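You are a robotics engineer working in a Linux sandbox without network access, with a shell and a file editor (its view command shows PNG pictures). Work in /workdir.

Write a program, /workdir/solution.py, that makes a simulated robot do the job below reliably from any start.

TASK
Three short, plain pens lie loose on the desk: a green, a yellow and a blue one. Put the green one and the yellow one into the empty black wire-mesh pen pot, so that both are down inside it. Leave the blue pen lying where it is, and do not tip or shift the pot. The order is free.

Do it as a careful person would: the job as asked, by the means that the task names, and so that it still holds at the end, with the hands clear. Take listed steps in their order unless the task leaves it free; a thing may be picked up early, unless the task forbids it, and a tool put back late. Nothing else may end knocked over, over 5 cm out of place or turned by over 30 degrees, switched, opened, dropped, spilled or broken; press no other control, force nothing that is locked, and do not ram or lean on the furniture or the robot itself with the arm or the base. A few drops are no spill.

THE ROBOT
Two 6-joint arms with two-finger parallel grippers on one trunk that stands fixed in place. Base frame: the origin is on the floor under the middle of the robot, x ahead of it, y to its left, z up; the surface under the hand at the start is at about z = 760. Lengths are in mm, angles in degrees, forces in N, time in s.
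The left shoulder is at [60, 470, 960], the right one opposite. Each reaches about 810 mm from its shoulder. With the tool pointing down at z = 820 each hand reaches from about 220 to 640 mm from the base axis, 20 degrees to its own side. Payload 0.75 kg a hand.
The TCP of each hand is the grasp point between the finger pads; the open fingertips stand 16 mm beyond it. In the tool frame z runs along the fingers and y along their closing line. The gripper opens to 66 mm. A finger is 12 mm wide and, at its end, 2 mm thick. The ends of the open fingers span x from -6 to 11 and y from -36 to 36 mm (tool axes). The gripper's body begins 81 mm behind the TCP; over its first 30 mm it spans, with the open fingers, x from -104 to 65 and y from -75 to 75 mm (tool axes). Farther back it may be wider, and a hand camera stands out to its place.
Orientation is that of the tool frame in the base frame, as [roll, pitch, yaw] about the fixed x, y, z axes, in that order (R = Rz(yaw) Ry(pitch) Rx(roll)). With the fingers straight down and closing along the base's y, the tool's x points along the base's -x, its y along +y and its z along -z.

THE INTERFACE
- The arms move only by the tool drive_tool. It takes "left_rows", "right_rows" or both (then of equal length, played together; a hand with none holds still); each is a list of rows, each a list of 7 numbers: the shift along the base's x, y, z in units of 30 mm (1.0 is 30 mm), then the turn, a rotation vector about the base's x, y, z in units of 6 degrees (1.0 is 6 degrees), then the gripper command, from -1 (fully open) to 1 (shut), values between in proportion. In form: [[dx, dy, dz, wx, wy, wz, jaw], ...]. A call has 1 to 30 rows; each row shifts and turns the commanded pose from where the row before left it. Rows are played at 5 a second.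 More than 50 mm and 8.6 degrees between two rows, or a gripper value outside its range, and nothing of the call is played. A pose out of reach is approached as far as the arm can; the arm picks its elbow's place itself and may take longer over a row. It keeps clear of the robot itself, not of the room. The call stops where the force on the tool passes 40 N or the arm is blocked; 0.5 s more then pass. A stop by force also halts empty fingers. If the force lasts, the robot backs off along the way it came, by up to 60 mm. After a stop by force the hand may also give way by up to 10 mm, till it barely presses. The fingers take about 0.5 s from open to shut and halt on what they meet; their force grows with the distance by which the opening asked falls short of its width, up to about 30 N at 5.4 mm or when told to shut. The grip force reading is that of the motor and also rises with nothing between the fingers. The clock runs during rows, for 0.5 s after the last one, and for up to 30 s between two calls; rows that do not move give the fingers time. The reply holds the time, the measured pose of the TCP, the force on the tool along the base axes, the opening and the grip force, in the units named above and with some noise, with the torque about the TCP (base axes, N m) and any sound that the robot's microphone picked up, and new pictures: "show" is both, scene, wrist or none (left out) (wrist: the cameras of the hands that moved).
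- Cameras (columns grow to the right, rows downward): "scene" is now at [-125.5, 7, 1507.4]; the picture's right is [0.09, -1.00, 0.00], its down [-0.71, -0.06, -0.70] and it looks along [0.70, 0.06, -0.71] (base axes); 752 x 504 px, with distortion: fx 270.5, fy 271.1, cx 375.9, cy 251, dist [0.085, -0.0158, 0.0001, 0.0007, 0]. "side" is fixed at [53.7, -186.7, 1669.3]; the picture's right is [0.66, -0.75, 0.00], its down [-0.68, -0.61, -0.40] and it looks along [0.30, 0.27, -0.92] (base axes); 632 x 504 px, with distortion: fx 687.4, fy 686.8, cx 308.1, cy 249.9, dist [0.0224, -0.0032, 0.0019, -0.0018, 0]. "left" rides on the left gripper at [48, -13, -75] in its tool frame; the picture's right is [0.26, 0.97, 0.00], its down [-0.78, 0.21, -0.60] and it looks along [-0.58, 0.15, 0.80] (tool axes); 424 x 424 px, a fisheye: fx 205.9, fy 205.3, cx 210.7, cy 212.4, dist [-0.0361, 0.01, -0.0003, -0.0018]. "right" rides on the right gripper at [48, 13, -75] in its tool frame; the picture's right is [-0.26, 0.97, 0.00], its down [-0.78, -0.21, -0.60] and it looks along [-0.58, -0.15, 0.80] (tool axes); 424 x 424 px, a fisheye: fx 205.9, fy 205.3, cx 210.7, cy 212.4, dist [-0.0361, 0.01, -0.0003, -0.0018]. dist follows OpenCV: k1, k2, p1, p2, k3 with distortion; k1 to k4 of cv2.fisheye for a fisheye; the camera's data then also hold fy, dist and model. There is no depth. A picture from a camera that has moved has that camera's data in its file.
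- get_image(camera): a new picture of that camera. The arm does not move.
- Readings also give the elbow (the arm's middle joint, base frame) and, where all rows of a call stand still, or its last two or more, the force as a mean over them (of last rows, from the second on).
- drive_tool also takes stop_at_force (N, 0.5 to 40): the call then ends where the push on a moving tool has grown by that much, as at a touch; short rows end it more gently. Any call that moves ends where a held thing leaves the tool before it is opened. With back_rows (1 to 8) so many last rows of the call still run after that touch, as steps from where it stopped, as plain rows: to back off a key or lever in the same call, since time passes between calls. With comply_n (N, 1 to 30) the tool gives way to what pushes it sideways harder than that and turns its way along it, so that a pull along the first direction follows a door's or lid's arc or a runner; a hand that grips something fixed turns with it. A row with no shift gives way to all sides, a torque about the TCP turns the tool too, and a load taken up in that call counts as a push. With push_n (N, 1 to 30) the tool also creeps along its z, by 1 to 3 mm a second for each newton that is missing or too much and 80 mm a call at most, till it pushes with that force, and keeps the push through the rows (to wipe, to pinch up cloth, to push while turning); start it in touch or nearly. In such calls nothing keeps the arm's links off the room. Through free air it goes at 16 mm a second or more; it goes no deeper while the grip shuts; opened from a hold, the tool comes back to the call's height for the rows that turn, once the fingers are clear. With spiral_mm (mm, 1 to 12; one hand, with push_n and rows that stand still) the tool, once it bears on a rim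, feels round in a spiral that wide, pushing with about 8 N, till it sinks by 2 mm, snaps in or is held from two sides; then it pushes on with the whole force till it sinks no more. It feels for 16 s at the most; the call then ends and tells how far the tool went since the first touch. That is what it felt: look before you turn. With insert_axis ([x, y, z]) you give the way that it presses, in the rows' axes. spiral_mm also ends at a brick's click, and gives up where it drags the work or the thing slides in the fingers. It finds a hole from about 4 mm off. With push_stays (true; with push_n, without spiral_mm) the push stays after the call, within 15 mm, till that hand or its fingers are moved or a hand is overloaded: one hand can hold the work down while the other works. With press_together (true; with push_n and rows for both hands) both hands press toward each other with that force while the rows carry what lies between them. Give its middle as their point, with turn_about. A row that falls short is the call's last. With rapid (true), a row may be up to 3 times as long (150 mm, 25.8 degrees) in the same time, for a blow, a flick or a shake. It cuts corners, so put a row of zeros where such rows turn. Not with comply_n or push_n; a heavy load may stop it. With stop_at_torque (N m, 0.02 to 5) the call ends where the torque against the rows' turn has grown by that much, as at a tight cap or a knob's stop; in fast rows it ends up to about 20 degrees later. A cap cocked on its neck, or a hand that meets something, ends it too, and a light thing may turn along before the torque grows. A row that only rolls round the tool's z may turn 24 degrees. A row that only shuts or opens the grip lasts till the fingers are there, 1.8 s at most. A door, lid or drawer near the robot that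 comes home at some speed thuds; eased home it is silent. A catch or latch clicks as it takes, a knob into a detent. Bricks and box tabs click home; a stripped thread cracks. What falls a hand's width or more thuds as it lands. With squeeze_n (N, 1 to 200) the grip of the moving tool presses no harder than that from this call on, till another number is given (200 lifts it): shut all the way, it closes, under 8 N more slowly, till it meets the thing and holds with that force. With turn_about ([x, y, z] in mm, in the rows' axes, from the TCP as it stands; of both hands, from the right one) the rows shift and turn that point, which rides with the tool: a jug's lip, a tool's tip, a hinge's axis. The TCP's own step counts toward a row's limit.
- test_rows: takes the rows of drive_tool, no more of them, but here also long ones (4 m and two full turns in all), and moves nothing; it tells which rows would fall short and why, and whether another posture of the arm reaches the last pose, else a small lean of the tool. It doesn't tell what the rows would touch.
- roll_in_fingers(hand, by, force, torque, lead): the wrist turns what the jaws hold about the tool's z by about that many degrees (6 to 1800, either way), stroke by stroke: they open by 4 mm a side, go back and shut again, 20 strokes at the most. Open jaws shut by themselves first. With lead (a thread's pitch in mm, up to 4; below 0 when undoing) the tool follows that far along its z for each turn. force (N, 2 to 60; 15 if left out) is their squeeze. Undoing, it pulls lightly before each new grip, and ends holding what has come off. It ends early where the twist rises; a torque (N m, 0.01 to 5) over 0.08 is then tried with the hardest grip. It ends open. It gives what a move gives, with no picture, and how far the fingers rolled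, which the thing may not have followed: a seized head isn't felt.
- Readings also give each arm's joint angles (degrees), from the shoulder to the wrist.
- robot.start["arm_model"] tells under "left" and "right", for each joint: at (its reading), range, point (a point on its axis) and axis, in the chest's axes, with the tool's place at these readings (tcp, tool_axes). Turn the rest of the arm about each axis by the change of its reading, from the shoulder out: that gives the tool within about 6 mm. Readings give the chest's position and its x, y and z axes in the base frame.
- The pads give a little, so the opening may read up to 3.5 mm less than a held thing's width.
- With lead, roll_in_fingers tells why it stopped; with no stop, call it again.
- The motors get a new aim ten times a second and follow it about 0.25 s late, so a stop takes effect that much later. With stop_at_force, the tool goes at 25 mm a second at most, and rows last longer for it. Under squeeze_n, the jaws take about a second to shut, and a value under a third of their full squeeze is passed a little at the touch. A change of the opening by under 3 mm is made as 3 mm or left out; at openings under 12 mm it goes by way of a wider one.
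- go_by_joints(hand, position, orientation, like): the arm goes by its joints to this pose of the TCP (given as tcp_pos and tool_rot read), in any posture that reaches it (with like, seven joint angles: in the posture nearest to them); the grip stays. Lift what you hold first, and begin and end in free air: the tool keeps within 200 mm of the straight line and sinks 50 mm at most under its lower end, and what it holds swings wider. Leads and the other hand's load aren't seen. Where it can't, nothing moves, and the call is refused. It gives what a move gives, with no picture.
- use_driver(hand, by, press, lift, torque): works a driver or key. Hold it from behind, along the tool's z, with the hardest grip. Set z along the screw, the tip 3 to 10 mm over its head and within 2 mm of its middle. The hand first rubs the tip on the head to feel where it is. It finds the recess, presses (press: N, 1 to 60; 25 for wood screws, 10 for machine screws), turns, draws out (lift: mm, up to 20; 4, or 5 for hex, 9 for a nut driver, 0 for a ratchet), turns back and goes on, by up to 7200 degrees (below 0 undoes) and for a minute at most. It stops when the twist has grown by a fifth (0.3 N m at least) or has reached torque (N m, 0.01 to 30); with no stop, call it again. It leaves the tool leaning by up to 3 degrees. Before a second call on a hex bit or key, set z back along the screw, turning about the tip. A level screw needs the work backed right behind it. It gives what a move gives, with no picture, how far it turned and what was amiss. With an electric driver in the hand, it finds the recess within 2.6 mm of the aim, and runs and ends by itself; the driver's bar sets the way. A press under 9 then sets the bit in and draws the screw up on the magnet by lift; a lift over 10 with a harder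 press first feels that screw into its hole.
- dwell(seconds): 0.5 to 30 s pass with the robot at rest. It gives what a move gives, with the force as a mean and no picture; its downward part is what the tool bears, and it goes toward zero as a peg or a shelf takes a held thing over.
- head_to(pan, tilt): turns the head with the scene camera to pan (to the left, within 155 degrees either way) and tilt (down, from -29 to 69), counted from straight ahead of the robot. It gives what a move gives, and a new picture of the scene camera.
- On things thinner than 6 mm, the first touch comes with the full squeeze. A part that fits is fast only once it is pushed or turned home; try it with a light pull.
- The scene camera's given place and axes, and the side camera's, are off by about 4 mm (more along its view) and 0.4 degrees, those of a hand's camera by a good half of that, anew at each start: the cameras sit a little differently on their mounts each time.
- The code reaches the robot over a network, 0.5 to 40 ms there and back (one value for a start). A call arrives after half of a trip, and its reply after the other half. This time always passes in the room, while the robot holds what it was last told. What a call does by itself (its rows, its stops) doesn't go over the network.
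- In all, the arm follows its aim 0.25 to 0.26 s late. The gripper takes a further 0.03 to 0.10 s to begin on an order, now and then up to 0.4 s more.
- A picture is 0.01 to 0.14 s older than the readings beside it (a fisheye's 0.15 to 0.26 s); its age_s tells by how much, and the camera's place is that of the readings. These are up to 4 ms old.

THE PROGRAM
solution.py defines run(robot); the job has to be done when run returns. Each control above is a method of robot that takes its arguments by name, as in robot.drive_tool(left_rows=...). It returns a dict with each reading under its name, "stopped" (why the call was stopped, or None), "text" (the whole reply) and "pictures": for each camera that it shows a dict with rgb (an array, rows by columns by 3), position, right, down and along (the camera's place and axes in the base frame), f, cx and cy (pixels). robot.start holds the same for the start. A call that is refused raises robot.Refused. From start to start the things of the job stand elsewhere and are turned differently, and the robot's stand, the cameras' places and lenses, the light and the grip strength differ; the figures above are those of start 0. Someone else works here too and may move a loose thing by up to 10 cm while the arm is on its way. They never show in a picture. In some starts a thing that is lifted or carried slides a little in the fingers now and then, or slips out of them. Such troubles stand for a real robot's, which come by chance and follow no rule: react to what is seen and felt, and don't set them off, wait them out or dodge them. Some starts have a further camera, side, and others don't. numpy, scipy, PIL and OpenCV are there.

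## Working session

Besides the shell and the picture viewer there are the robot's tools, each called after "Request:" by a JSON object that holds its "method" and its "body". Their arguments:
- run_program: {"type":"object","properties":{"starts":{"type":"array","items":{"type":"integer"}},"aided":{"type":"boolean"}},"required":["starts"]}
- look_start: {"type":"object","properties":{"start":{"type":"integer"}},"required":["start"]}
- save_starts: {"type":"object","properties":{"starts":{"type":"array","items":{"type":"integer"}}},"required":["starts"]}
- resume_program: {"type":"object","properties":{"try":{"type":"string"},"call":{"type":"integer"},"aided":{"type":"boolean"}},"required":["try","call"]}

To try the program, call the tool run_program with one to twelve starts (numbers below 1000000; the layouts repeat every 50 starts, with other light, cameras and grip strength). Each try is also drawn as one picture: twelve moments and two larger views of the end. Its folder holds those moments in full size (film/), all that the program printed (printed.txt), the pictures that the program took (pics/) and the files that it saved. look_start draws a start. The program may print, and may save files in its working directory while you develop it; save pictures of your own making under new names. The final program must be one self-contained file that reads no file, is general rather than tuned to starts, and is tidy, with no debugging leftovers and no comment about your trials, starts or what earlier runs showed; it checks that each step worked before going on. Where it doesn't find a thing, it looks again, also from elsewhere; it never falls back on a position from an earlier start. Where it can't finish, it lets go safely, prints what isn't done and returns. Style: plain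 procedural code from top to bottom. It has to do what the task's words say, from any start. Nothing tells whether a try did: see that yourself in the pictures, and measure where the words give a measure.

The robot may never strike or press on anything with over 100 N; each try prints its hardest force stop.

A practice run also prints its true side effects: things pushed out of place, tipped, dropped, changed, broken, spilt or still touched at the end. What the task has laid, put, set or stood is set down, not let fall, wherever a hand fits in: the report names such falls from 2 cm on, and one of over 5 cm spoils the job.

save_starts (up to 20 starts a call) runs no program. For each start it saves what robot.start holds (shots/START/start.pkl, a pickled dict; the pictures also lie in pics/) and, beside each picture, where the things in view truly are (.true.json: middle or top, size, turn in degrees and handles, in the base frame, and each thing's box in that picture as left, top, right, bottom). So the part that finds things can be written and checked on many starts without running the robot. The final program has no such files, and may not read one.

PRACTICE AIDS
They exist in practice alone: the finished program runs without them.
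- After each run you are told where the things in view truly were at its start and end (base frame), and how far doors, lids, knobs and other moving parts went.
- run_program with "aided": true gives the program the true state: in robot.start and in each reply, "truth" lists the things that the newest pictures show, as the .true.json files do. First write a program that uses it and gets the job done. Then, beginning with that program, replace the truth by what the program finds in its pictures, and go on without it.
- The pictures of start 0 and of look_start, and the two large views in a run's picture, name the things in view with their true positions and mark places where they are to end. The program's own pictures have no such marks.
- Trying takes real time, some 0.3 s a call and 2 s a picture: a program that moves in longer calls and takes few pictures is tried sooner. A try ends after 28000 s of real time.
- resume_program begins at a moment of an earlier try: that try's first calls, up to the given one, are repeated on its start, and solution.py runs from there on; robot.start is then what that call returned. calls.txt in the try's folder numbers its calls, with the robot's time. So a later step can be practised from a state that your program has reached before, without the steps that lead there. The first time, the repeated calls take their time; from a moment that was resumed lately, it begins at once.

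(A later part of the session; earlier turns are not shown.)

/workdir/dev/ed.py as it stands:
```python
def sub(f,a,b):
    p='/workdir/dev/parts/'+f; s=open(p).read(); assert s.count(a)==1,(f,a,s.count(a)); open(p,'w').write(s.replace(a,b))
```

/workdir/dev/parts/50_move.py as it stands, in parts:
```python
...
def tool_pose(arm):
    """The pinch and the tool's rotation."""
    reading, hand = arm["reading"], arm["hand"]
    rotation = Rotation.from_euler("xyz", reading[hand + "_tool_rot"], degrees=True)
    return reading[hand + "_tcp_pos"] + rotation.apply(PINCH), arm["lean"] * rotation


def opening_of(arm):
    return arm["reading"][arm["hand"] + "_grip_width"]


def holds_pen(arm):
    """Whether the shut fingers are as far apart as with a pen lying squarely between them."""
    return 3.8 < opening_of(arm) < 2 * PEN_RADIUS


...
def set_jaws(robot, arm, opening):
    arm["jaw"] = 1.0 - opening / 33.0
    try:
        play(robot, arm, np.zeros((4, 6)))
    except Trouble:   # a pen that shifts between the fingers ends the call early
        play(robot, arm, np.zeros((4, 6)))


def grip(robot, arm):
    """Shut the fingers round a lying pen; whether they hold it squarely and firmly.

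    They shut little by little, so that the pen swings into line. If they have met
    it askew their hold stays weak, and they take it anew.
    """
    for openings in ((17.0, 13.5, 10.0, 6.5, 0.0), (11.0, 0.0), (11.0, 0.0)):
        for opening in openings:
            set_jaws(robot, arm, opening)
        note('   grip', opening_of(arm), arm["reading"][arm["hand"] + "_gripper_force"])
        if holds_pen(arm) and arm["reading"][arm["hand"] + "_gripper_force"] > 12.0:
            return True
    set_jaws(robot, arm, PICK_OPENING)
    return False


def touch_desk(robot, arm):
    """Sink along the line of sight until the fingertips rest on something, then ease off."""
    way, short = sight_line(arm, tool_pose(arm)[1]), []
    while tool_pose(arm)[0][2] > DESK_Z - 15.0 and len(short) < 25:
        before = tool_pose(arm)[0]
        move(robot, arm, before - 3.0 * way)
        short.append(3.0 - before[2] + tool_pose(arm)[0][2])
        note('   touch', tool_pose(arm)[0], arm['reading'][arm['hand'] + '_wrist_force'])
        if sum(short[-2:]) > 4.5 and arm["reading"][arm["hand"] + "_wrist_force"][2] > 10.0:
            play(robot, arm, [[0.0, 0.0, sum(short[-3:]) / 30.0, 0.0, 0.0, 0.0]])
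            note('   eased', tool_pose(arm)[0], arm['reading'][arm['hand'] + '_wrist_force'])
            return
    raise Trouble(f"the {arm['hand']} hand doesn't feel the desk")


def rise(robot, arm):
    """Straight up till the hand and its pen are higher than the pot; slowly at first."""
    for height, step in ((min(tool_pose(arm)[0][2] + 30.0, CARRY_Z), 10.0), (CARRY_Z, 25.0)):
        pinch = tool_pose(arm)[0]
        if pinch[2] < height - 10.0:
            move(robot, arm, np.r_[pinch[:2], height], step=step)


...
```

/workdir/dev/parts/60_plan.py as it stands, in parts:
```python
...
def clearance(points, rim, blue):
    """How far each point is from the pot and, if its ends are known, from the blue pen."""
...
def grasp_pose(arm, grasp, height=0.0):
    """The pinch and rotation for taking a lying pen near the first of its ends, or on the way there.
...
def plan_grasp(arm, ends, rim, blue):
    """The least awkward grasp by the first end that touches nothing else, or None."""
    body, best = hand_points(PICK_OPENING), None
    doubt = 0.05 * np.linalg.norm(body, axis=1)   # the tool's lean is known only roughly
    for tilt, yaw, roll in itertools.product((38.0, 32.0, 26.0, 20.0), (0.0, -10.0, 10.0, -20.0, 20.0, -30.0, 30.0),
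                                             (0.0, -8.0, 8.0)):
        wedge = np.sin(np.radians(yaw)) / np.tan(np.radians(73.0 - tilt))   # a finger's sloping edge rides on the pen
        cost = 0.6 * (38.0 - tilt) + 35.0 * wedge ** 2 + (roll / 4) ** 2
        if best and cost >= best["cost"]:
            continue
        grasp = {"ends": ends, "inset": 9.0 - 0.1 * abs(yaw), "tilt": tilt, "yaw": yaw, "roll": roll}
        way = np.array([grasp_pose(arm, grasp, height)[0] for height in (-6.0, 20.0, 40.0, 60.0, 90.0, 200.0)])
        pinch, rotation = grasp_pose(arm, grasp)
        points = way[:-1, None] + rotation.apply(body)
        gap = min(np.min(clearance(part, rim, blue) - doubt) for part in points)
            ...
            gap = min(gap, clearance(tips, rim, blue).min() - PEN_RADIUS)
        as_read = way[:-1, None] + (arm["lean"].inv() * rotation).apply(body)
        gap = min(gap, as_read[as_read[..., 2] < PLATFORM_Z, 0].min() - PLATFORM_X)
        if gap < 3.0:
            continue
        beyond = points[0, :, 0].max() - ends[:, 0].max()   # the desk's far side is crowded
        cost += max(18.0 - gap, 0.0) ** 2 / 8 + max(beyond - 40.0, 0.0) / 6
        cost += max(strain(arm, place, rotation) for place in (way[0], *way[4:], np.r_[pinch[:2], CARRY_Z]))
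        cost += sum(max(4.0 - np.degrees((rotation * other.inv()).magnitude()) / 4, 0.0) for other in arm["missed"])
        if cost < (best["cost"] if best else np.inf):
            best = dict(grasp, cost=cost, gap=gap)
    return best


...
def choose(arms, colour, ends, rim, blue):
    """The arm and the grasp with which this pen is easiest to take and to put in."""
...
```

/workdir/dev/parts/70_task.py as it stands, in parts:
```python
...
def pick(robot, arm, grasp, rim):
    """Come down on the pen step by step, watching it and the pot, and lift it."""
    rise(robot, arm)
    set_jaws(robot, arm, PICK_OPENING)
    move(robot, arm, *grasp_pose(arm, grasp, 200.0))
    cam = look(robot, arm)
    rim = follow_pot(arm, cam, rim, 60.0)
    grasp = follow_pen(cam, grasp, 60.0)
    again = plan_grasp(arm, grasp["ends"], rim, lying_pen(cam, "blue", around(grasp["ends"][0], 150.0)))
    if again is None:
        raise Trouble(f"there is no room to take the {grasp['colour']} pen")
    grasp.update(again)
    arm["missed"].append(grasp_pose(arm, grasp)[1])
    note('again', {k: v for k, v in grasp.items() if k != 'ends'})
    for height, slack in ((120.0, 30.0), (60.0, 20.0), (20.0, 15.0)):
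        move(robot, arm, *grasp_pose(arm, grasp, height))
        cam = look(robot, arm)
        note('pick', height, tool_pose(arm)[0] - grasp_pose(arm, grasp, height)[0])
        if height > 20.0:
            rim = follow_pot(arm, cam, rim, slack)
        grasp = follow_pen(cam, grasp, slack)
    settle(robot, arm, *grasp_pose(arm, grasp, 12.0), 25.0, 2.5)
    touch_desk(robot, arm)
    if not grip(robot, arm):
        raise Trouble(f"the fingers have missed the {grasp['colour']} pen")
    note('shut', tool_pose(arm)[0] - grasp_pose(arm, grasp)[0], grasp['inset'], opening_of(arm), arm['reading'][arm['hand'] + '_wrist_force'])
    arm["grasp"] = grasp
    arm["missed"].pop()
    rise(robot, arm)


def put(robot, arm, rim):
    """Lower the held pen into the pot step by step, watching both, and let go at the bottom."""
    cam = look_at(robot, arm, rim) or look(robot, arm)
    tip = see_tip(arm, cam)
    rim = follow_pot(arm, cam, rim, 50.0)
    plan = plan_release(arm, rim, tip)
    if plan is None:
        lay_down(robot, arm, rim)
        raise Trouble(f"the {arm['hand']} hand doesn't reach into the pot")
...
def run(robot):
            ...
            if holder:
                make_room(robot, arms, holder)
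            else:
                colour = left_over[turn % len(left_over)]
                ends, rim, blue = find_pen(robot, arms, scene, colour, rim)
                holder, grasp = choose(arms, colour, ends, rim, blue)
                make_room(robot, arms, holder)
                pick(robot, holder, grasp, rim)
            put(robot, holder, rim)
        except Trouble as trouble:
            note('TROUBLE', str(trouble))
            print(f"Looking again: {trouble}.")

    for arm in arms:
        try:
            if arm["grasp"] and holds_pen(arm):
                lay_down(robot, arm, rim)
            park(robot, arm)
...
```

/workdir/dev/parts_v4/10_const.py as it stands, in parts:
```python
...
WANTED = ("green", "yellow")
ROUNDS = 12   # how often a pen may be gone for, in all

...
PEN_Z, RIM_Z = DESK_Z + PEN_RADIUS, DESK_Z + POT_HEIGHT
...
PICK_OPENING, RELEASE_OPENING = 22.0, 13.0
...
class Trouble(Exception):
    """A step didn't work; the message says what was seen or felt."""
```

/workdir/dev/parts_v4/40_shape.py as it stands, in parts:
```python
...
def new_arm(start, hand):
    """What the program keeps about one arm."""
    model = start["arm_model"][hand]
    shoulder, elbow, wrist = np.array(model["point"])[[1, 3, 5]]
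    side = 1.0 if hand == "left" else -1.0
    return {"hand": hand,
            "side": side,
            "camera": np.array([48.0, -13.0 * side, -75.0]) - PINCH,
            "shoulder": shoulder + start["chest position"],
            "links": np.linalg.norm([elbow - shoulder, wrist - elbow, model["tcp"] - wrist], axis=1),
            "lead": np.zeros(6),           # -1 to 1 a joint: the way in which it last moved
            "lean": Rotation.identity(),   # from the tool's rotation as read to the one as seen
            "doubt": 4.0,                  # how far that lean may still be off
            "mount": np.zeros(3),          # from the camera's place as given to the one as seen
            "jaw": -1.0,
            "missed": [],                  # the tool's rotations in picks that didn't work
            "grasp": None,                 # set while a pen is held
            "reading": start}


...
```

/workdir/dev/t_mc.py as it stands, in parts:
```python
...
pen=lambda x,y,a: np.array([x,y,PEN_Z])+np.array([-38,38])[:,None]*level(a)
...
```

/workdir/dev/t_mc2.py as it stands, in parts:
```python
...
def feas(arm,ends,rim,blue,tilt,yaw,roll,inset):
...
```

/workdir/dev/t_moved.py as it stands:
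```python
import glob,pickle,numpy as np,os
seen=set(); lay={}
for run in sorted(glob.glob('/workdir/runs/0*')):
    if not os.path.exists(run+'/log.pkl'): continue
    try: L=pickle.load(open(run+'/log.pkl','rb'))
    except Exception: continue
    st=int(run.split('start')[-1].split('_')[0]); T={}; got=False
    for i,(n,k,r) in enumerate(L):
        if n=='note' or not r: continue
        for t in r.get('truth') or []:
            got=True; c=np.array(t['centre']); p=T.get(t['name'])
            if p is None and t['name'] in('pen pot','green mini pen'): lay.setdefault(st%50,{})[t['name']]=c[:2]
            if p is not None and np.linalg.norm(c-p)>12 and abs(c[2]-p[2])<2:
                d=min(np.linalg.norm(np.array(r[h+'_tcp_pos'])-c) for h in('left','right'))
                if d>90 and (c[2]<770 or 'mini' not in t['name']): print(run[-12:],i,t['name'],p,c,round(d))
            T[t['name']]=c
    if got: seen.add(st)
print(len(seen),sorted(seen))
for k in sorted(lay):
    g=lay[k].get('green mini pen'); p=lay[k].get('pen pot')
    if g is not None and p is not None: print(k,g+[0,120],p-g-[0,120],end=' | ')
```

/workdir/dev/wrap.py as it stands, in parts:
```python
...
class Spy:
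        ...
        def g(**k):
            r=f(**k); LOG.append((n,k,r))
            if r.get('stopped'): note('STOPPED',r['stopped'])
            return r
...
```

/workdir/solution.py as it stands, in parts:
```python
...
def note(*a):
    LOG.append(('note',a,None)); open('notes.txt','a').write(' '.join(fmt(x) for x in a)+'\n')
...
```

```bash
cd /workdir; sed -i 's/    st=int(run/    if len(L[0])!=3: continue\n    st=int(run/' dev/t_moved.py; python3 dev/t_moved.py 2>&1 | tail -40; cat lay.py | head -20
```

```text
44 [0, 1, 2, 3, 4, 5, 6, 7, 8, 9, 10, 11, 12, 13, 14, 15, 16, 17, 18, 19, 50, 51, 52, 53, 54, 55, 56, 57, 58, 59, 60, 61, 62, 63, 64, 65, 67, 102, 105, 113, 117, 152, 202, 252]
0 [400.   0.] [-44.  36.] | 1 [400.   0.] [  0. -19.] | 2 [450.   0.] [-63.  57.] | 3 [400.  50.] [-72.  13.] | 4 [400.   0.] [ 53. -34.] | 5 [450.  50.] [-51.  49.] | 6 [450.  50.] [-82.  -7.] | 7 [400.   0.] [-60.  28.] | 8 [400.   0.] [-13.  13.] | 9 [400.   0.] [-23.  28.] | 10 [400.   0.] [9. 4.] | 11 [400.   0.] [-34.  30.] | 12 [450.   0.] [-18. -14.] | 13 [400. -50.] [-80. -40.] | 14 [450. -50.] [-58. -19.] | 15 [400.   0.] [ 25. -42.] | 16 [400.   0.] [-34.  36.] | 17 [450.  50.] [-63. -45.] | 18 [400.  50.] [15. 10.] | 19 [400.   0.] [-61. -13.] | import json,glob,pickle,sys,os
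import numpy as np
for s in sorted(int(x) for x in os.listdir('shots')):
    T={}
    for f in glob.glob(f'shots/{s}/pics/*.true.json'):
        for t in json.load(open(f))['things']: T[t['name']]=t
    st=pickle.load(open(f'shots/{s}/start.pkl','rb'))
    o=f'{s:3d} '
    for n in ['pen pot','green mini pen','yellow mini pen','blue mini pen']:
        t=T.get(n)
        o+= f"{n[:3]} {t['centre']} {t['yaw']} | " if t else f'{n} none | '
    print(o, T['pen pot']['size'],T['green mini pen']['size'],list(st['pictures']), st['left_tcp_pos'],st['right_tcp_pos'],st['head pan, tilt'])
    print('      others:',[(n,[int(v) for v in t['centre']]) for n,t in T.items() if 'mini pen' not in n and n!='pen pot' and t['centre'][0]<520])
```

```bash
cd /workdir; cat > dev/t_mc3.py <<'E'
exec(open('/workdir/dev/t_mc.py').read().split("if __name__")[0])
def three(a):
    px,oy,dx,dy=a; rim=np.array([px+dx,oy+dy,RIM_Z]); blue=pen(px,oy+220,-20.)
    col,e=('yellow',pen(px,oy+120,-20.)) if dy>0 else ('green',pen(px,oy-120,20.))
    if clearance(np.linspace(*e,17),rim,None).min()<6: return '  .  '
    try: arm,g=choose(arms,col,e,rim,blue); return '%d/%-2d'%(min(g['gap'],99),abs(g['yaw']))
    except Trouble: return ' XXX '
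if __name__=='__main__':
    DX=range(-100,101,20); DY=(70,55,40,25,-25,-40,-55,-70)
    with Pool() as p:
        for px,oy in ((400,0),(450,0),(450,50),(400,-50),(450,-50)):
            print(px,oy,'  ',*['%5d'%d for d in DX])
            O=p.map(three,[(px,oy,dx,dy) for dy in DY for dx in DX])
            for j,dy in enumerate(DY): print('%8d'%dy,*['%5s'%s for s in O[j*len(DX):(j+1)*len(DX)]])
E
time python3 dev/t_mc3.py
```

```text
400 0     -100   -80   -60   -40   -20     0    20    40    60    80   100
      70  XXX   XXX   XXX   XXX   XXX   8/0    .     .     .   24/0  24/0 
      55 11/30 11/30 15/30  5/10 12/0  14/0  24/0  24/0  24/0  24/0  24/0 
      40 20/30 18/30  8/10 20/10 20/0  24/0  24/0  24/0  24/0  24/0  24/0 
      25 17/0  14/10 21/10 18/0  24/0  24/0  24/0  24/0  24/0  24/0  24/0 
     -25 17/0  14/10 21/10 18/0  24/0  24/0  24/0  24/0  24/0  24/0  24/0 
     -40 20/30 18/30  8/10 20/10 20/0  24/0  24/0  24/0  24/0  24/0  24/0 
     -55 11/30 11/30 15/30  5/10 12/0  14/0  24/0  24/0  24/0  24/0  24/0 
     -70  XXX   XXX   XXX   XXX   XXX   8/0    .     .     .   24/0  24/0 
450 0     -100   -80   -60   -40   -20     0    20    40    60    80   100
      70  XXX   4/30  5/30  3/30  XXX   8/0    .     .     .   54/0  54/0 
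      55 16/30 19/30 15/30 13/30 12/0  14/0  27/0  42/0  54/0  54/0  54/0 
      40 20/30 18/30  8/10 20/10 20/0  27/0  38/0  52/0  54/0  54/0  54/0 
      25 17/0  14/10 21/10 18/0  33/0  41/0  50/0  54/0  54/0  54/0  54/0 
     -25 17/0  14/10 21/10 18/0  33/0  41/0  50/0  62/0  74/0  74/0  74/0 
     -40 20/30 18/30  8/10 20/10 20/0  27/0  38/0  52/0  67/0  74/0  74/0 
     -55 16/30 19/30 15/30 13/30 12/0  14/0  27/0  42/0  59/0  74/0  74/0 
     -70  XXX   4/30  5/30  3/30  XXX   8/0    .     .     .   70/0  74/0 
450 50     -100   -80   -60   -40   -20     0    20    40    60    80   100
      70  XXX   4/30  5/30  3/30  XXX   6/10   .     .     .   54/0  54/0 
      55 16/30 19/30 15/30 13/30  6/0  14/0  27/0  42/0  54/0  54/0  54/0 
      40 20/30 18/30 23/30  8/0  20/0  27/0  38/0  52/0  54/0  54/0  54/0 
      25 16/0  17/30 16/10 18/0  33/0  41/0  50/0  54/0  54/0  54/0  54/0 
     -25 17/0  14/10 21/10 18/0  33/0  41/0  50/0  62/0  74/0  74/0  74/0 
     -40 25/30 26/30  8/10 20/10 20/0  27/0  38/0  52/0  67/0  74/0  74/0 
     -55 16/30 19/30 15/30  5/10 12/0  14/0  27/0  42/0  59/0  74/0  74/0 
     -70  XXX   4/30  5/30  3/30  XXX   8/0    .     .     .   70/0  74/0 
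400 -50     -100   -80   -60   -40   -20     0    20    40    60    80   100
      70  XXX   XXX   XXX   XXX   3/10  8/0    .     .     .   24/0  24/0 
      55  3/30  8/30  8/20 11/10 12/0  14/0  24/0  24/0  24/0  24/0  24/0 
      40 10/10 14/20  8/10 20/10 20/0  24/0  24/0  24/0  24/0  24/0  24/0 
      25 17/0  14/10 21/10 18/0  24/0  24/0  24/0  24/0  24/0  24/0  24/0 
     -25 16/0  14/20 16/10 18/0  24/0  24/0  24/0  24/0  24/0  24/0  24/0 
     -40 20/30 18/30 23/30  8/0  20/0  24/0  24/0  24/0  24/0  24/0  24/0 
     -55 11/30 11/30 15/30 13/30  6/0  14/0  24/0  24/0  24/0  24/0  24/0 
     -70  XXX   XXX   XXX   XXX   XXX   6/10   .     .     .   24/0  24/0 
450 -50     -100   -80   -60   -40   -20     0    20    40    60    80   100
      70  XXX   4/30  5/30  3/30  XXX   8/0    .     .     .   54/0  54/0 
      55 16/30 19/30 15/30  5/10 12/0  14/0  27/0  42/0  54/0  54/0  54/0 
      40 25/30 26/30  8/10 20/10 20/0  27/0  38/0  52/0  54/0  54/0  54/0 
      25 17/0  14/10 21/10 18/0  33/0  41/0  50/0  54/0  54/0  54/0  54/0 
     -25 16/0  17/30 16/10 18/0  33/0  41/0  50/0  62/0  74/0  74/0  74/0 
     -40 20/30 18/30 23/30  8/0  20/0  27/0  38/0  52/0  67/0  74/0  74/0 
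     -55 16/30 19/30 15/30 13/30  6/0  14/0  27/0  42/0  59/0  74/0  74/0 
     -70  XXX   4/30  5/30  3/30  XXX   6/10   .     .     .   70/0  74/0 
real	1m11.354s
user	2m17.619s
sys	0m1.733s
```

```bash
cd /workdir; cat > dev/t_mc4.py <<'E'
exec(open('/workdir/dev/t_mc2.py').read().split("if __name__=='__main__':\n    R=")[0])
def four(a):
    px,oy,dx,dy=a; rim=np.array([px+dx,oy+dy,RIM_Z]); blue=pen(px,oy+220,-20.)
    col,e=('yellow',pen(px,oy+120,-20.)) if dy>0 else ('green',pen(px,oy-120,20.))
    best=(-9,)
    for arm,k in itertools.product(arms,(1,-1)):
        for tilt,yaw,roll in itertools.product((38,32,26,20,10,0,-10,-20,-30),(0,-10,10),(0,-8,8)):
            gp=feas(arm,e[::k],rim,blue,tilt,yaw,roll,9 if k==1 else 13)
            sc=min(gp,20)-abs(roll)/2-abs(yaw)/5
            if sc>best[0]: best=(sc,round(gp),arm['hand'][0],k,tilt,yaw,roll)
    return ','.join(map(str,best[1:]))
if __name__=='__main__':
    DX=(-100,-80,-60,-40,-20); DY=(70,57,40,-57,-70)
    with Pool() as p:
        for px,oy in ((400,0),(450,0),(450,50),(400,-50)):
            print(px,oy,'  ',*['%19d'%d for d in DX])
            O=p.map(four,[(px,oy,dx,dy) for dy in DY for dx in DX])
            for j,dy in enumerate(DY): print('%8d'%dy,*['%19s'%s for s in O[j*len(DX):(j+1)*len(DX)]])
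E
time python3 dev/t_mc4.py
```

```text
400 0                   -100                 -80                 -60                 -40                 -20
      70     17,l,-1,-10,0,8     1,l,1,-20,10,-8        -6,l,1,0,0,0       -5,l,1,38,0,0       -3,l,1,38,0,0
      57     18,l,-1,-10,0,8     6,l,-1,-10,10,8        -6,l,1,0,0,0      3,l,1,38,-10,0      11,l,1,38,0,-8
      40     22,l,-1,-10,0,8    10,l,-1,-10,10,8      8,l,1,38,-10,0     20,l,1,38,-10,0       21,l,1,38,0,0
     -57    18,r,-1,-10,0,-8   6,r,-1,-10,-10,-8        -6,r,1,0,0,0       3,r,1,38,10,0       11,r,1,38,0,8
     -70    17,r,-1,-10,0,-8     1,r,1,-20,-10,8        -6,r,1,0,0,0       -5,r,1,38,0,0       -3,r,1,38,0,0
450 0                   -100                 -80                 -60                 -40                 -20
      70    15,l,1,-20,10,-8     1,l,1,-20,10,-8        -6,l,1,0,0,0       -5,l,1,38,0,0       -3,l,1,38,0,0
      57    18,l,-1,-10,10,8     6,l,-1,-10,10,8        -6,l,1,0,0,0      3,l,1,38,-10,0      11,l,1,38,0,-8
      40    22,l,1,-20,10,-8    10,l,-1,-10,10,8      8,l,1,38,-10,0     20,l,1,38,-10,0       21,l,1,38,0,0
     -57  18,r,-1,-10,-10,-8   6,r,-1,-10,-10,-8        -6,r,1,0,0,0       3,r,1,38,10,0       11,r,1,38,0,8
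     -70    15,r,1,-20,-10,8     1,r,1,-20,-10,8        -6,r,1,0,0,0       -5,r,1,38,0,0       -3,r,1,38,0,0
450 50                   -100                 -80                 -60                 -40                 -20
      70     17,l,-1,-10,0,8     1,l,1,-20,10,-8        -6,l,1,0,0,0       -5,l,1,38,0,0       -3,l,1,38,0,0
      57     18,l,-1,-10,0,8     6,l,-1,-10,10,8        -6,l,1,0,0,0       -3,l,1,38,0,0        5,l,1,38,0,0
      40     22,l,-1,-10,0,8    10,l,-1,-10,10,8      5,l,1,38,-10,8        8,l,1,38,0,0       21,l,1,38,0,0
     -57    8,r,-1,-20,10,-8        -6,r,1,0,0,0        -6,r,1,0,0,0       3,r,1,38,10,0       11,r,1,38,0,8
     -70     3,r,-1,-20,0,-8        -6,r,1,0,0,0        -6,r,1,0,0,0       -5,r,1,38,0,0       -3,r,1,38,0,0
400 -50                   -100                 -80                 -60                 -40                 -20
      70     17,l,-1,-10,0,8     1,l,1,-20,10,-8        -6,l,1,0,0,0       -5,l,1,38,0,0     3,l,1,38,-10,-8
      57     18,l,-1,-10,0,8     6,l,-1,-10,10,8        -6,l,1,0,0,0     9,l,1,38,-10,-8    15,l,1,38,-10,-8
      40     22,l,-1,-10,0,8    10,l,-1,-10,10,8    14,l,1,38,-10,-8     20,l,1,38,-10,0       21,l,1,38,0,0
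     -57       21,r,-1,0,0,0    17,r,-1,0,-10,-8     1,r,-1,0,-10,-8       -3,r,1,38,0,0        5,r,1,38,0,0
     -70    19,r,1,-30,-10,0      13,r,-1,0,0,-8        -6,r,1,0,0,0       -5,r,1,38,0,0       -3,r,1,38,0,0
real	0m12.548s
user	0m23.787s
sys	0m0.095s
```

```bash
cd /workdir; python3 - <<'E'
exec(open('dev/ed.py').read())
sub('60_plan.py','''    for tilt, yaw, roll in itertools.product((38.0, 32.0, 26.0, 20.0), (0.0, -10.0, 10.0, -20.0, 20.0, -30.0, 30.0),
                                             (0.0, -8.0, 8.0)):
''','''    yaws = sorted(np.arange(-40.0, 41.0, 10.0), key=abs)
    for tilt, yaw, roll in itertools.product((38.0, 32.0, 26.0, 20.0, 12.0), yaws, (0.0, -8.0, 8.0)):
''')
E
sh dev/build.sh; time python3 dev/t_mc.py 300; sed -i 's/for px,oy in ((400,0),(450,0),(450,50),(400,-50),(450,-50)):/for px,oy in ((400,0),(450,50),(400,-50)):/; s/DX=range(-100,101,20); DY=(70,55,40,25,-25,-40,-55,-70)/DX=range(-100,21,20); DY=(70,60,50,40,-40,-50,-60,-70)/' dev/t_mc3.py; python3 dev/t_mc3.py
```

```text
19 of 300 infeasible; skewed 95 gap<8 19
11 pot [385. -36.] pen [414.   3.] 154 gap 8.0 blue 144.0
13 pot [433.  94.] pen [502. 130.] 161 gap 19.0 blue 113.0
16 pot [376. -57.] pen [ 312. -118.] 8 gap 22.0 blue 344.0
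19 pot [401.  80.] pen [289. 130.] 159 gap 45.0 blue 166.0
24 pot [373.  10.] pen [273. -32.] 25 gap 30.0 blue 250.0
28 pot [437.  37.] pen [484.  52.] 119 gap 8.0 blue 119.0
29 pot [386.  53.] pen [440. 109.] 7 gap 14.0 blue 143.0
40 pot [412.  62.] pen [392.  13.] 152 gap 12.0 blue 205.0
61 pot [422.  24.] pen [300.  78.] 179 gap 60.0 blue 152.0
65 pot [388. -68.] pen [457. -94.] 34 gap 20.0 blue 232.0
74 pot [388. -25.] pen [270. -76.] 9 gap 52.0 blue 271.0
114 pot [387.  55.] pen [419. 105.] 4 gap 7.0 blue 98.0
120 pot [368.  17.] pen [491.  43.] 170 gap 51.0 blue 108.0
148 pot [392. -17.] pen [295.  68.] 160 gap 54.0 blue 150.0
180 pot [408. -43.] pen [439.  21.] 10 gap 18.0 blue 126.0
192 pot [400. -19.] pen [455. -32.] 54 gap 12.0 blue 254.0
267 pot [370.  45.] pen [323.  34.] 95 gap 7.0 blue 183.0
283 pot [361. -56.] pen [330. -88.] 142 gap 5.0 blue 270.0
297 pot [355. -78.] pen [407. -13.] 10 gap 20.0 blue 160.0
400 0     -100   -80   -60   -40   -20     0    20
      70 13/40 13/40  9/40  XXX   XXX   8/0    .  
      60 16/40 18/40 14/40  9/30  8/0  16/10 24/0 
      50 19/40 19/40 17/40 10/10 11/0  18/0  24/0 
      40 22/40 15/40  8/10 20/10 20/0  24/0  24/0 
     -40 22/40 15/40  8/10 20/10 20/0  24/0  24/0 
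     -50 19/40 19/40 17/40 10/10 11/0  18/0  24/0 
     -60 16/40 18/40 14/40  9/30  8/0  16/10 24/0 
     -70 13/40 13/40  9/40  XXX   XXX   8/0    .  
450 50     -100   -80   -60   -40   -20     0    20
      70 13/40 13/40  5/30  3/30  XXX   6/10   .  
      60 11/30 14/30 15/30  9/30  4/10 10/0  24/0 
      50 15/30 16/30 20/30 16/30 11/0  18/0  31/0 
      40 20/30 18/30 23/30  8/0  20/0  27/0  38/0 
     -40 21/40 24/40  8/10 20/10 20/0  27/0  38/0 
     -50 15/30 15/40 20/30 10/10 11/0  18/0  31/0 
     -60 16/40 18/40 14/40  9/30  8/0  17/0  24/0 
     -70 13/40 13/40  9/40  3/30  XXX   8/0    .  
400 -50     -100   -80   -60   -40   -20     0    20
      70 13/40 13/40  9/40  XXX   3/10  8/0    .  
      60 16/40 18/40 14/40  6/10  8/0  17/0  24/0 
      50 19/40 19/40 13/20 10/10 14/10 18/0  24/0 
      40 10/10 14/20  8/10 20/10 20/0  24/0  24/0 
     -40 20/30 15/40 23/30  8/0  20/0  24/0  24/0 
     -50 15/30 16/30 20/30 16/30 11/0  18/0  24/0 
     -60 16/40 18/40 10/30  9/30  4/10 10/0  24/0 
     -70 13/40 13/40  9/40  XXX   XXX   6/10   .  
real	1m27.660s
user	2m51.574s
sys	0m1.605s
```

```bash
cd /workdir; python3 - <<'E'
exec(open('dev/ed.py').read())
s=open('dev/parts/50_move.py').read()
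a=s.index('def grip(robot'); b=s.index('def touch_desk')
s=s[:a]+'''def grip(robot, arm):
    """Shut the fingers; whether they hold a pen squarely and firmly. If not, they end open.

    Where they meet the pen askew their hold stays weak, so they take it anew.
    """
    for reopened in (11.0, 11.0, PICK_OPENING):
        set_jaws(robot, arm, 0.0)
        note('   grip', opening_of(arm), arm["reading"][arm["hand"] + "_gripper_force"])
        if 4.6 < opening_of(arm) < 6.3 and arm["reading"][arm["hand"] + "_gripper_force"] > 12.0:
            return True
        set_jaws(robot, arm, reopened)
    return False


'''+s[b:]
open('dev/parts/50_move.py','w').write(s)
sub('50_move.py','''    """Whether the shut fingers are as far apart as with a pen lying squarely between them."""''','''    """Whether the shut fingers are as far apart as with a pen between them."""''')
sub('40_shape.py','''            "missed": [],                  # the tool's rotations in picks that didn't work
''','''            "tried": [],                   # tilt, yaw and roll of the grasps tried since the last good one
''')
sub('60_plan.py','''        cost += sum(max(4.0 - np.degrees((rotation * other.inv()).magnitude()) / 4, 0.0) for other in arm["missed"])
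''','''        cost += sum(max(4.0 - np.linalg.norm(other - [tilt, yaw, roll]) / 4, 0.0) for other in arm["tried"])
''')
sub('70_task.py','''    arm["missed"].append(grasp_pose(arm, grasp)[1])
''','''    arm["tried"].append(np.array([grasp["tilt"], grasp["yaw"], grasp["roll"]]))
''')
s=open('dev/parts/70_task.py').read()
a=s.index('    if not grip(robot, arm):'); b=s.index('def put(')
s=s[:a]+'''    for opening in (17.0, 13.5, 10.0, 6.5):   # little by little, so that the pen swings into line
        set_jaws(robot, arm, opening)
    if abs(grasp["yaw"]) > 15.0:
        set_jaws(robot, arm, PICK_OPENING)
    elif grip(robot, arm):
        note('shut', tool_pose(arm)[0] - grasp_pose(arm, grasp)[0], grasp['inset'], opening_of(arm), arm['reading'][arm['hand'] + '_wrist_force'])
        arm["grasp"], arm["tried"] = grasp, []
    else:
        raise Trouble(f"the fingers have missed the {grasp['colour']} pen")
    rise(robot, arm)


'''+s[b:]
open('dev/parts/70_task.py','w').write(s)
sub('70_task.py','''    """Come down on the pen step by step, watching it and the pot, and lift it."""
''','''    """Come down on the pen step by step, watching it and the pot, and lift it.

    A pen that the hand can only come at askew is just turned into line and left lying.
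    """
''')
sub('70_task.py','''            put(robot, holder, rim)
        except''','''            if holder["grasp"]:
                put(robot, holder, rim)
        except''')
sub('10_const.py','ROUNDS = 12 ','ROUNDS = 14 ')
E
sh dev/build.sh; grep -n missed solution.py
```

```text
797:        raise Trouble(f"the fingers have missed the {grasp['colour']} pen")
```

Request:
{"method": "run_program", "body": {"starts": [52,252,302,67,163,155], "aided": true}}

```text
start 52: the program ran to its end; ended at 333 s after 176 calls; force stops 0; side effects: none; picture: runs/029_start52/film.png
truly, at the start (base frame, mm): green mini pen middle [450.0, -120.0, 763.0], turned -70.0 degrees; pen pot middle [387.0, 57.0, 809.0], turned 92.0 degrees; yellow mini pen middle [450.0, 120.0, 763.0], turned -110.0 degrees; blue mini pen middle [450.0, 220.0, 763.0], turned -110.0 degrees; floral pocket mirror middle [591.0, -145.0, 765.0], turned -130.0 degrees; grey floral bag clip lever middle [620.0, -232.0, 781.0], turned to -0.0 degrees (shut 0.0, open 20.0); grey floral bag clip middle [622.0, -230.0, 775.0], turned -55.0 degrees; lemon print bag clip lever middle [627.0, -268.0, 781.0], turned to -0.0 degrees (shut 0.0, open 20.0); lemon print bag clip middle [630.0, -267.0, 775.0], turned -69.0 degrees; paste brush middle [373.0, 400.0, 765.0], turned -90.0 degrees; order pad middle [635.0, 40.0, 764.0], turned -86.0 degrees; pink flower magnet middle [688.0, -202.0, 783.0], turned -90.0 degrees; yellow flower magnet middle [686.0, -226.0, 783.0], turned -90.0 degrees; cream note card middle [590.0, 190.0, 761.0], turned -90.0 degrees
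truly, at the end (base frame, mm): green mini pen middle [399.0, 80.0, 803.0], turned 111.0 degrees; pen pot middle [387.0, 57.0, 809.0], turned 92.0 degrees; yellow mini pen middle [387.0, 57.0, 783.0], turned 87.0 degrees; paste brush middle [373.0, 400.0, 765.0], turned -90.0 degrees; blue mini pen middle [450.0, 220.0, 763.0], turned -110.0 degrees; ink pad lid middle [584.0, 380.0, 775.0], turned to -0.0 degrees (shut 0.0, open 178.0); ink pad middle [584.0, 380.0, 767.0], turned -90.0 degrees; long marker cap middle [621.0, -368.0, 775.0], turned 83.0 degrees; lemon print bag clip lever middle [627.0, -268.0, 781.0], turned to -0.0 degrees (shut 0.0, open 20.0); grey floral bag clip lever middle [620.0, -232.0, 781.0], turned to -0.0 degrees (shut 0.0, open 20.0); lemon print bag clip middle [630.0, -267.0, 775.0], turned -69.0 degrees; grey floral bag clip middle [622.0, -230.0, 775.0], turned -55.0 degrees; rubber stamp middle [600.0, 490.0, 799.0], turned -90.0 degrees; cream note card middle [590.0, 190.0, 761.0], turned -90.0 degrees; floral pocket mirror middle [591.0, -145.0, 765.0], turned -130.0 degrees; lilac crystal pen middle [655.0, -352.0, 774.0], turned 85.0 degrees
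truly, parts that move: grey floral bag clip lever turns from 0 (shut) to 20 (open) degrees: -0 at the start, -0 to -0 on the way, -0 at the end; lemon print bag clip lever turns from 0 (shut) to 20 (open) degrees: -0 at the start, -0 to -0 on the way, -0 at the end; ink pad lid turns from 0 (shut) to 178 (open) degrees: -0 at the start, -0 to -0 on the way, -0 at the end; top left drawer cabinet drawer slides from 0 (shut) to 315 (open) mm: 0 at the start, 0 to 0 on the way, 0 at the end
Done: the green and the yellow pen are in the pot.

start 252: the program ran to its end; ended at 327 s after 176 calls; force stops 0; side effects: none; picture: runs/029_start252/film.png
truly, at the start (base frame, mm): green mini pen middle [450.0, -120.0, 763.0], turned -70.0 degrees; pen pot middle [387.0, 57.0, 809.0], turned 92.0 degrees; yellow mini pen middle [450.0, 120.0, 763.0], turned -110.0 degrees; blue mini pen middle [450.0, 220.0, 763.0], turned -110.0 degrees; paste brush middle [373.0, 400.0, 765.0], turned -90.0 degrees; cream note card middle [590.0, 190.0, 761.0], turned -90.0 degrees; order pad middle [635.0, 40.0, 764.0], turned -86.0 degrees; floral pocket mirror middle [591.0, -145.0, 765.0], turned -130.0 degrees; ink pad lid middle [584.0, 380.0, 775.0], turned to -0.0 degrees (shut 0.0, open 178.0); paper flower middle [640.0, 285.0, 760.0], turned -80.0 degrees; ink pad middle [584.0, 380.0, 767.0], turned -90.0 degrees
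truly, at the end (base frame, mm): green mini pen middle [404.0, 69.0, 802.0], turned 176.0 degrees; pen pot middle [387.0, 57.0, 809.0], turned 92.0 degrees; yellow mini pen middle [388.0, 58.0, 784.0], turned 38.0 degrees; paste brush middle [373.0, 400.0, 765.0], turned -90.0 degrees; blue mini pen middle [450.0, 220.0, 763.0], turned -110.0 degrees; ink pad lid middle [584.0, 380.0, 775.0], turned to -0.0 degrees (shut 0.0, open 178.0); ink pad middle [584.0, 380.0, 767.0], turned -90.0 degrees; long marker cap middle [621.0, -368.0, 775.0], turned 83.0 degrees; lemon print bag clip lever middle [627.0, -268.0, 781.0], turned to -0.0 degrees (shut 0.0, open 20.0); grey floral bag clip lever middle [619.0, -232.0, 781.0], turned to -0.0 degrees (shut 0.0, open 20.0); lemon print bag clip middle [630.0, -267.0, 775.0], turned -69.0 degrees; grey floral bag clip middle [621.0, -230.0, 775.0], turned -55.0 degrees; rubber stamp middle [600.0, 490.0, 799.0], turned -90.0 degrees; cream note card middle [590.0, 190.0, 761.0], turned -90.0 degrees; floral pocket mirror middle [591.0, -145.0, 765.0], turned -130.0 degrees; lilac crystal pen middle [655.0, -352.0, 774.0], turned 85.0 degrees
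truly, parts that move: ink pad lid turns from 0 (shut) to 178 (open) degrees: -0 at the start, -0 to -0 on the way, -0 at the end; lemon print bag clip lever turns from 0 (shut) to 20 (open) degrees: -0 at the start, -0 to -0 on the way, -0 at the end; grey floral bag clip lever turns from 0 (shut) to 20 (open) degrees: -0 at the start, -0 to -0 on the way, -0 at the end; correction tape supply reel turns from 0 (shut) to 360 (open) degrees: -0 at the start, -0 to -0 on the way, -0 at the end; top left drawer cabinet drawer slides from 0 (shut) to 315 (open) mm: 0 at the start, 0 to 0 on the way, 0 at the end
Done: the green and the yellow pen are in the pot.

start 302: the program ran to its end; ended at 516 s after 275 calls; force stops 0; side effects: none; picture: runs/029_start302/film.png
truly, at the start (base frame, mm): green mini pen middle [450.0, -120.0, 763.0], turned -70.0 degrees; pen pot middle [387.0, 57.0, 809.0], turned 92.0 degrees; yellow mini pen middle [450.0, 120.0, 763.0], turned -110.0 degrees; blue mini pen middle [450.0, 220.0, 763.0], turned -110.0 degrees; floral pocket mirror middle [591.0, -145.0, 765.0], turned -130.0 degrees; cream note card middle [590.0, 190.0, 761.0], turned -90.0 degrees; paste brush middle [373.0, 400.0, 765.0], turned -90.0 degrees; lemon print bag clip lever middle [627.0, -268.0, 781.0], turned to -0.0 degrees (shut 0.0, open 20.0); order pad middle [635.0, 40.0, 764.0], turned -86.0 degrees; ink pad lid middle [584.0, 380.0, 775.0], turned to -0.0 degrees (shut 0.0, open 178.0); paper flower middle [640.0, 285.0, 760.0], turned -80.0 degrees; ink pad middle [584.0, 380.0, 767.0], turned -90.0 degrees
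truly, at the end (base frame, mm): green mini pen middle [399.0, 79.0, 803.0], turned -174.0 degrees; pen pot middle [387.0, 57.0, 809.0], turned 92.0 degrees; yellow mini pen middle [387.0, 58.0, 783.0], turned -130.0 degrees; paste brush middle [373.0, 400.0, 765.0], turned -90.0 degrees; blue mini pen middle [450.0, 220.0, 763.0], turned -110.0 degrees; ink pad lid middle [584.0, 380.0, 775.0], turned to -0.0 degrees (shut 0.0, open 178.0); ink pad middle [584.0, 380.0, 767.0], turned -90.0 degrees; lemon print bag clip lever middle [627.0, -268.0, 781.0], turned to -0.0 degrees (shut 0.0, open 20.0); grey floral bag clip lever middle [620.0, -232.0, 781.0], turned to -0.0 degrees (shut 0.0, open 20.0); rubber stamp middle [600.0, 490.0, 799.0], turned -90.0 degrees; cream note card middle [590.0, 190.0, 761.0], turned -90.0 degrees; paper flower middle [640.0, 285.0, 760.0], turned -80.0 degrees; floral pocket mirror middle [591.0, -145.0, 765.0], turned -130.0 degrees; lilac crystal pen middle [655.0, -352.0, 774.0], turned 85.0 degrees; white pencil middle [675.0, -363.0, 774.0], turned 83.0 degrees; teal highlighter middle [679.0, -320.0, 776.0], turned 82.0 degrees
truly, parts that move: lemon print bag clip lever turns from 0 (shut) to 20 (open) degrees: -0 at the start, -0 to -0 on the way, -0 at the end; ink pad lid turns from 0 (shut) to 178 (open) degrees: -0 at the start, -0 to -0 on the way, -0 at the end; correction tape supply reel turns from 0 (shut) to 360 (open) degrees: -0 at the start, -0 to -0 on the way, -0 at the end; grey floral bag clip lever turns from 0 (shut) to 20 (open) degrees: -0 at the start, -0 to -0 on the way, -0 at the end; top left drawer cabinet drawer slides from 0 (shut) to 315 (open) mm: 0 at the start, 0 to 0 on the way, 0 at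 the end
Done: the green and the yellow pen are in the pot.

start 67: the program ran to its end; ended at 329 s after 175 calls; force stops 0; side effects: none; picture: runs/029_start67/film.png
truly, at the start (base frame, mm): green mini pen middle [450.0, -70.0, 763.0], turned -70.0 degrees; pen pot middle [387.0, 5.0, 809.0], turned 21.0 degrees; yellow mini pen middle [450.0, 170.0, 763.0], turned -110.0 degrees; blue mini pen middle [450.0, 270.0, 763.0], turned -110.0 degrees; cream note card middle [590.0, 240.0, 761.0], turned -90.0 degrees; paste brush middle [373.0, 450.0, 765.0], turned -90.0 degrees; order pad middle [635.0, 90.0, 764.0], turned -86.0 degrees; ink pad lid middle [584.0, 430.0, 775.0], turned to -0.0 degrees (shut 0.0, open 178.0); paper flower middle [640.0, 335.0, 760.0], turned -80.0 degrees; ink pad middle [584.0, 430.0, 767.0], turned -90.0 degrees; green note card middle [690.0, 240.0, 761.0], turned -90.0 degrees; floral pocket mirror middle [591.0, -95.0, 765.0], turned -130.0 degrees
truly, at the end (base frame, mm): green mini pen middle [377.0, 11.0, 789.0], turned 91.0 degrees; pen pot middle [387.0, 5.0, 809.0], turned 21.0 degrees; yellow mini pen middle [385.0, 4.0, 785.0], turned 48.0 degrees; paste brush middle [373.0, 450.0, 765.0], turned -90.0 degrees; blue mini pen middle [450.0, 270.0, 763.0], turned -110.0 degrees; ink pad lid middle [584.0, 430.0, 775.0], turned to -0.0 degrees (shut 0.0, open 178.0); ink pad middle [584.0, 430.0, 767.0], turned -90.0 degrees; long marker cap middle [621.0, -318.0, 775.0], turned 83.0 degrees; cream note card middle [590.0, 240.0, 761.0], turned -90.0 degrees; lemon print bag clip lever middle [627.0, -218.0, 781.0], turned to -0.0 degrees (shut 0.0, open 20.0); lemon print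 bag clip middle [630.0, -217.0, 775.0], turned -69.0 degrees; grey floral bag clip lever middle [620.0, -182.0, 781.0], turned to -0.0 degrees (shut 0.0, open 20.0); paper flower middle [640.0, 335.0, 760.0], turned -80.0 degrees; grey floral bag clip middle [622.0, -180.0, 775.0], turned -55.0 degrees; lilac crystal pen middle [655.0, -302.0, 774.0], turned 85.0 degrees; rubber stamp middle [600.0, 540.0, 799.0], turned -90.0 degrees
truly, parts that move: ink pad lid turns from 0 (shut) to 178 (open) degrees: -0 at the start, -0 to -0 on the way, -0 at the end; lemon print bag clip lever turns from 0 (shut) to 20 (open) degrees: -0 at the start, -0 to -0 on the way, -0 at the end; grey floral bag clip lever turns from 0 (shut) to 20 (open) degrees: -0 at the start, -0 to -0 on the way, -0 at the end; top left drawer cabinet drawer slides from 0 (shut) to 315 (open) mm: 0 at the start, 0 to 0 on the way, 0 at the end
Looking again: the right arm stopped: stopped in row 5 (right hand): the held thing left the tool; the commanded pose is now the measured one.
Done: the green and the yellow pen are in the pot.

start 163: the program ran to its end; ended at 262 s after 141 calls; force stops 0; side effects: none; picture: runs/029_start163/film.png
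truly, at the start (base frame, mm): green mini pen middle [400.0, -170.0, 763.0], turned -70.0 degrees; pen pot middle [320.0, -90.0, 809.0], turned 48.0 degrees; yellow mini pen middle [400.0, 70.0, 763.0], turned -110.0 degrees; floral pocket mirror middle [541.0, -195.0, 765.0], turned -130.0 degrees; grey floral bag clip lever middle [569.0, -282.0, 781.0], turned to -0.0 degrees (shut 0.0, open 20.0); blue mini pen middle [400.0, 170.0, 763.0], turned -110.0 degrees; lemon print bag clip lever middle [577.0, -318.0, 781.0], turned to -0.0 degrees (shut 0.0, open 20.0); lemon print bag clip middle [580.0, -317.0, 775.0], turned -69.0 degrees; long marker cap middle [571.0, -418.0, 775.0], turned 83.0 degrees; floral click pen middle [616.0, -356.0, 774.0], turned 85.0 degrees; teal highlighter middle [629.0, -371.0, 776.0], turned 82.0 degrees; mint sticky note pad middle [654.0, -267.0, 774.0], turned -85.0 degrees; correction tape supply reel middle [641.0, -334.0, 775.0], turned to -0.0 degrees (shut 0.0, open 360.0); flower charm middle [668.0, -273.0, 785.0], turned -90.0 degrees; lilac crystal pen middle [605.0, -402.0, 774.0], turned 85.0 degrees; cream note card middle [540.0, 140.0, 761.0], turned -90.0 degrees
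truly, at the end (base frame, mm): green mini pen middle [322.0, -92.0, 784.0], turned 141.0 degrees; pen pot middle [320.0, -90.0, 809.0], turned 48.0 degrees; yellow mini pen middle [329.0, -111.0, 803.0], turned 12.0 degrees; paste brush middle [323.0, 350.0, 765.0], turned -90.0 degrees; blue mini pen middle [400.0, 170.0, 763.0], turned -110.0 degrees; ink pad lid middle [534.0, 330.0, 775.0], turned to -0.0 degrees (shut 0.0, open 178.0); ink pad middle [534.0, 330.0, 767.0], turned -90.0 degrees; grey floral bag clip lever middle [569.0, -282.0, 781.0], turned to -0.0 degrees (shut 0.0, open 20.0); rubber stamp middle [550.0, 440.0, 799.0], turned -90.0 degrees; lemon print bag clip lever middle [577.0, -318.0, 781.0], turned to -0.0 degrees (shut 0.0, open 20.0); lemon print bag clip middle [580.0, -317.0, 775.0], turned -69.0 degrees; long marker cap middle [571.0, -418.0, 775.0], turned 83.0 degrees; floral pocket mirror middle [541.0, -195.0, 765.0], turned -130.0 degrees; paper flower middle [590.0, 235.0, 760.0], turned -80.0 degrees; lilac crystal pen middle [605.0, -402.0, 774.0], turned 85.0 degrees; cream note card middle [540.0, 140.0, 761.0], turned -90.0 degrees
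truly, parts that move: grey floral bag clip lever turns from 0 (shut) to 20 (open) degrees: -0 at the start, -0 to -0 on the way, -0 at the end; lemon print bag clip lever turns from 0 (shut) to 20 (open) degrees: -0 at the start, -0 to -0 on the way, -0 at the end; correction tape supply reel turns from 0 (shut) to 360 (open) degrees: -0 at the start, -0 to -0 on the way, -0 at the end; ink pad lid turns from 0 (shut) to 178 (open) degrees: -0 at the start, -0 to -0 on the way, -0 at the end
Done: the green and the yellow pen are in the pot.

start 155: the program ran to its end; ended at 546 s after 257 calls; force stops 0; side effects: none; picture: runs/029_start155/film.png
truly, at the start (base frame, mm): green mini pen middle [450.0, -70.0, 763.0], turned -70.0 degrees; pen pot middle [399.0, 99.0, 809.0], turned 75.0 degrees; yellow mini pen middle [450.0, 170.0, 763.0], turned -110.0 degrees; blue mini pen middle [450.0, 270.0, 763.0], turned -110.0 degrees; floral pocket mirror middle [591.0, -95.0, 765.0], turned -130.0 degrees; paste brush middle [373.0, 450.0, 765.0], turned -90.0 degrees; grey floral bag clip lever middle [620.0, -182.0, 781.0], turned to -0.0 degrees (shut 0.0, open 20.0); grey floral bag clip middle [622.0, -180.0, 775.0], turned -55.0 degrees; cream note card middle [590.0, 240.0, 761.0], turned -90.0 degrees
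truly, at the end (base frame, mm): green mini pen middle [410.0, 121.0, 803.0], turned 169.0 degrees; pen pot middle [399.0, 99.0, 809.0], turned 75.0 degrees; yellow mini pen middle [399.0, 99.0, 783.0], turned 41.0 degrees; paste brush middle [373.0, 450.0, 765.0], turned -90.0 degrees; blue mini pen middle [450.0, 270.0, 763.0], turned -110.0 degrees; ink pad lid middle [584.0, 430.0, 775.0], turned to -0.0 degrees (shut 0.0, open 178.0); ink pad middle [584.0, 430.0, 767.0], turned -90.0 degrees; cream note card middle [590.0, 240.0, 761.0], turned -90.0 degrees; long marker cap middle [621.0, -318.0, 775.0], turned 83.0 degrees; paper flower middle [640.0, 335.0, 760.0], turned -80.0 degrees; lemon print bag clip lever middle [627.0, -218.0, 781.0], turned to -0.0 degrees (shut 0.0, open 20.0); rubber stamp middle [600.0, 540.0, 799.0], turned -90.0 degrees; lemon print bag clip middle [630.0, -217.0, 775.0], turned -69.0 degrees; grey floral bag clip lever middle [620.0, -182.0, 781.0], turned to -0.0 degrees (shut 0.0, open 20.0); grey floral bag clip middle [622.0, -180.0, 775.0], turned -55.0 degrees; lilac crystal pen middle [655.0, -302.0, 774.0], turned 85.0 degrees
truly, parts that move: grey floral bag clip lever turns from 0 (shut) to 20 (open) degrees: -0 at the start, -0 to -0 on the way, -0 at the end; ink pad lid turns from 0 (shut) to 178 (open) degrees: -0 at the start, -0 to -0 on the way, -0 at the end; lemon print bag clip lever turns from 0 (shut) to 20 (open) degrees: -0 at the start, -0 to -0 on the way, -0 at the end; top left drawer cabinet drawer slides from 0 (shut) to 315 (open) mm: 0 at the start, 0 to 0 on the way, 0 at the end
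Looking again: the green pen isn't seen where it was.
Looking again: the green pen isn't seen where it was.
Looking again: the green pen isn't seen where it was.
Looking again: the green pen isn't seen where it was.
Done: the green and the yellow pen are in the pot.
```

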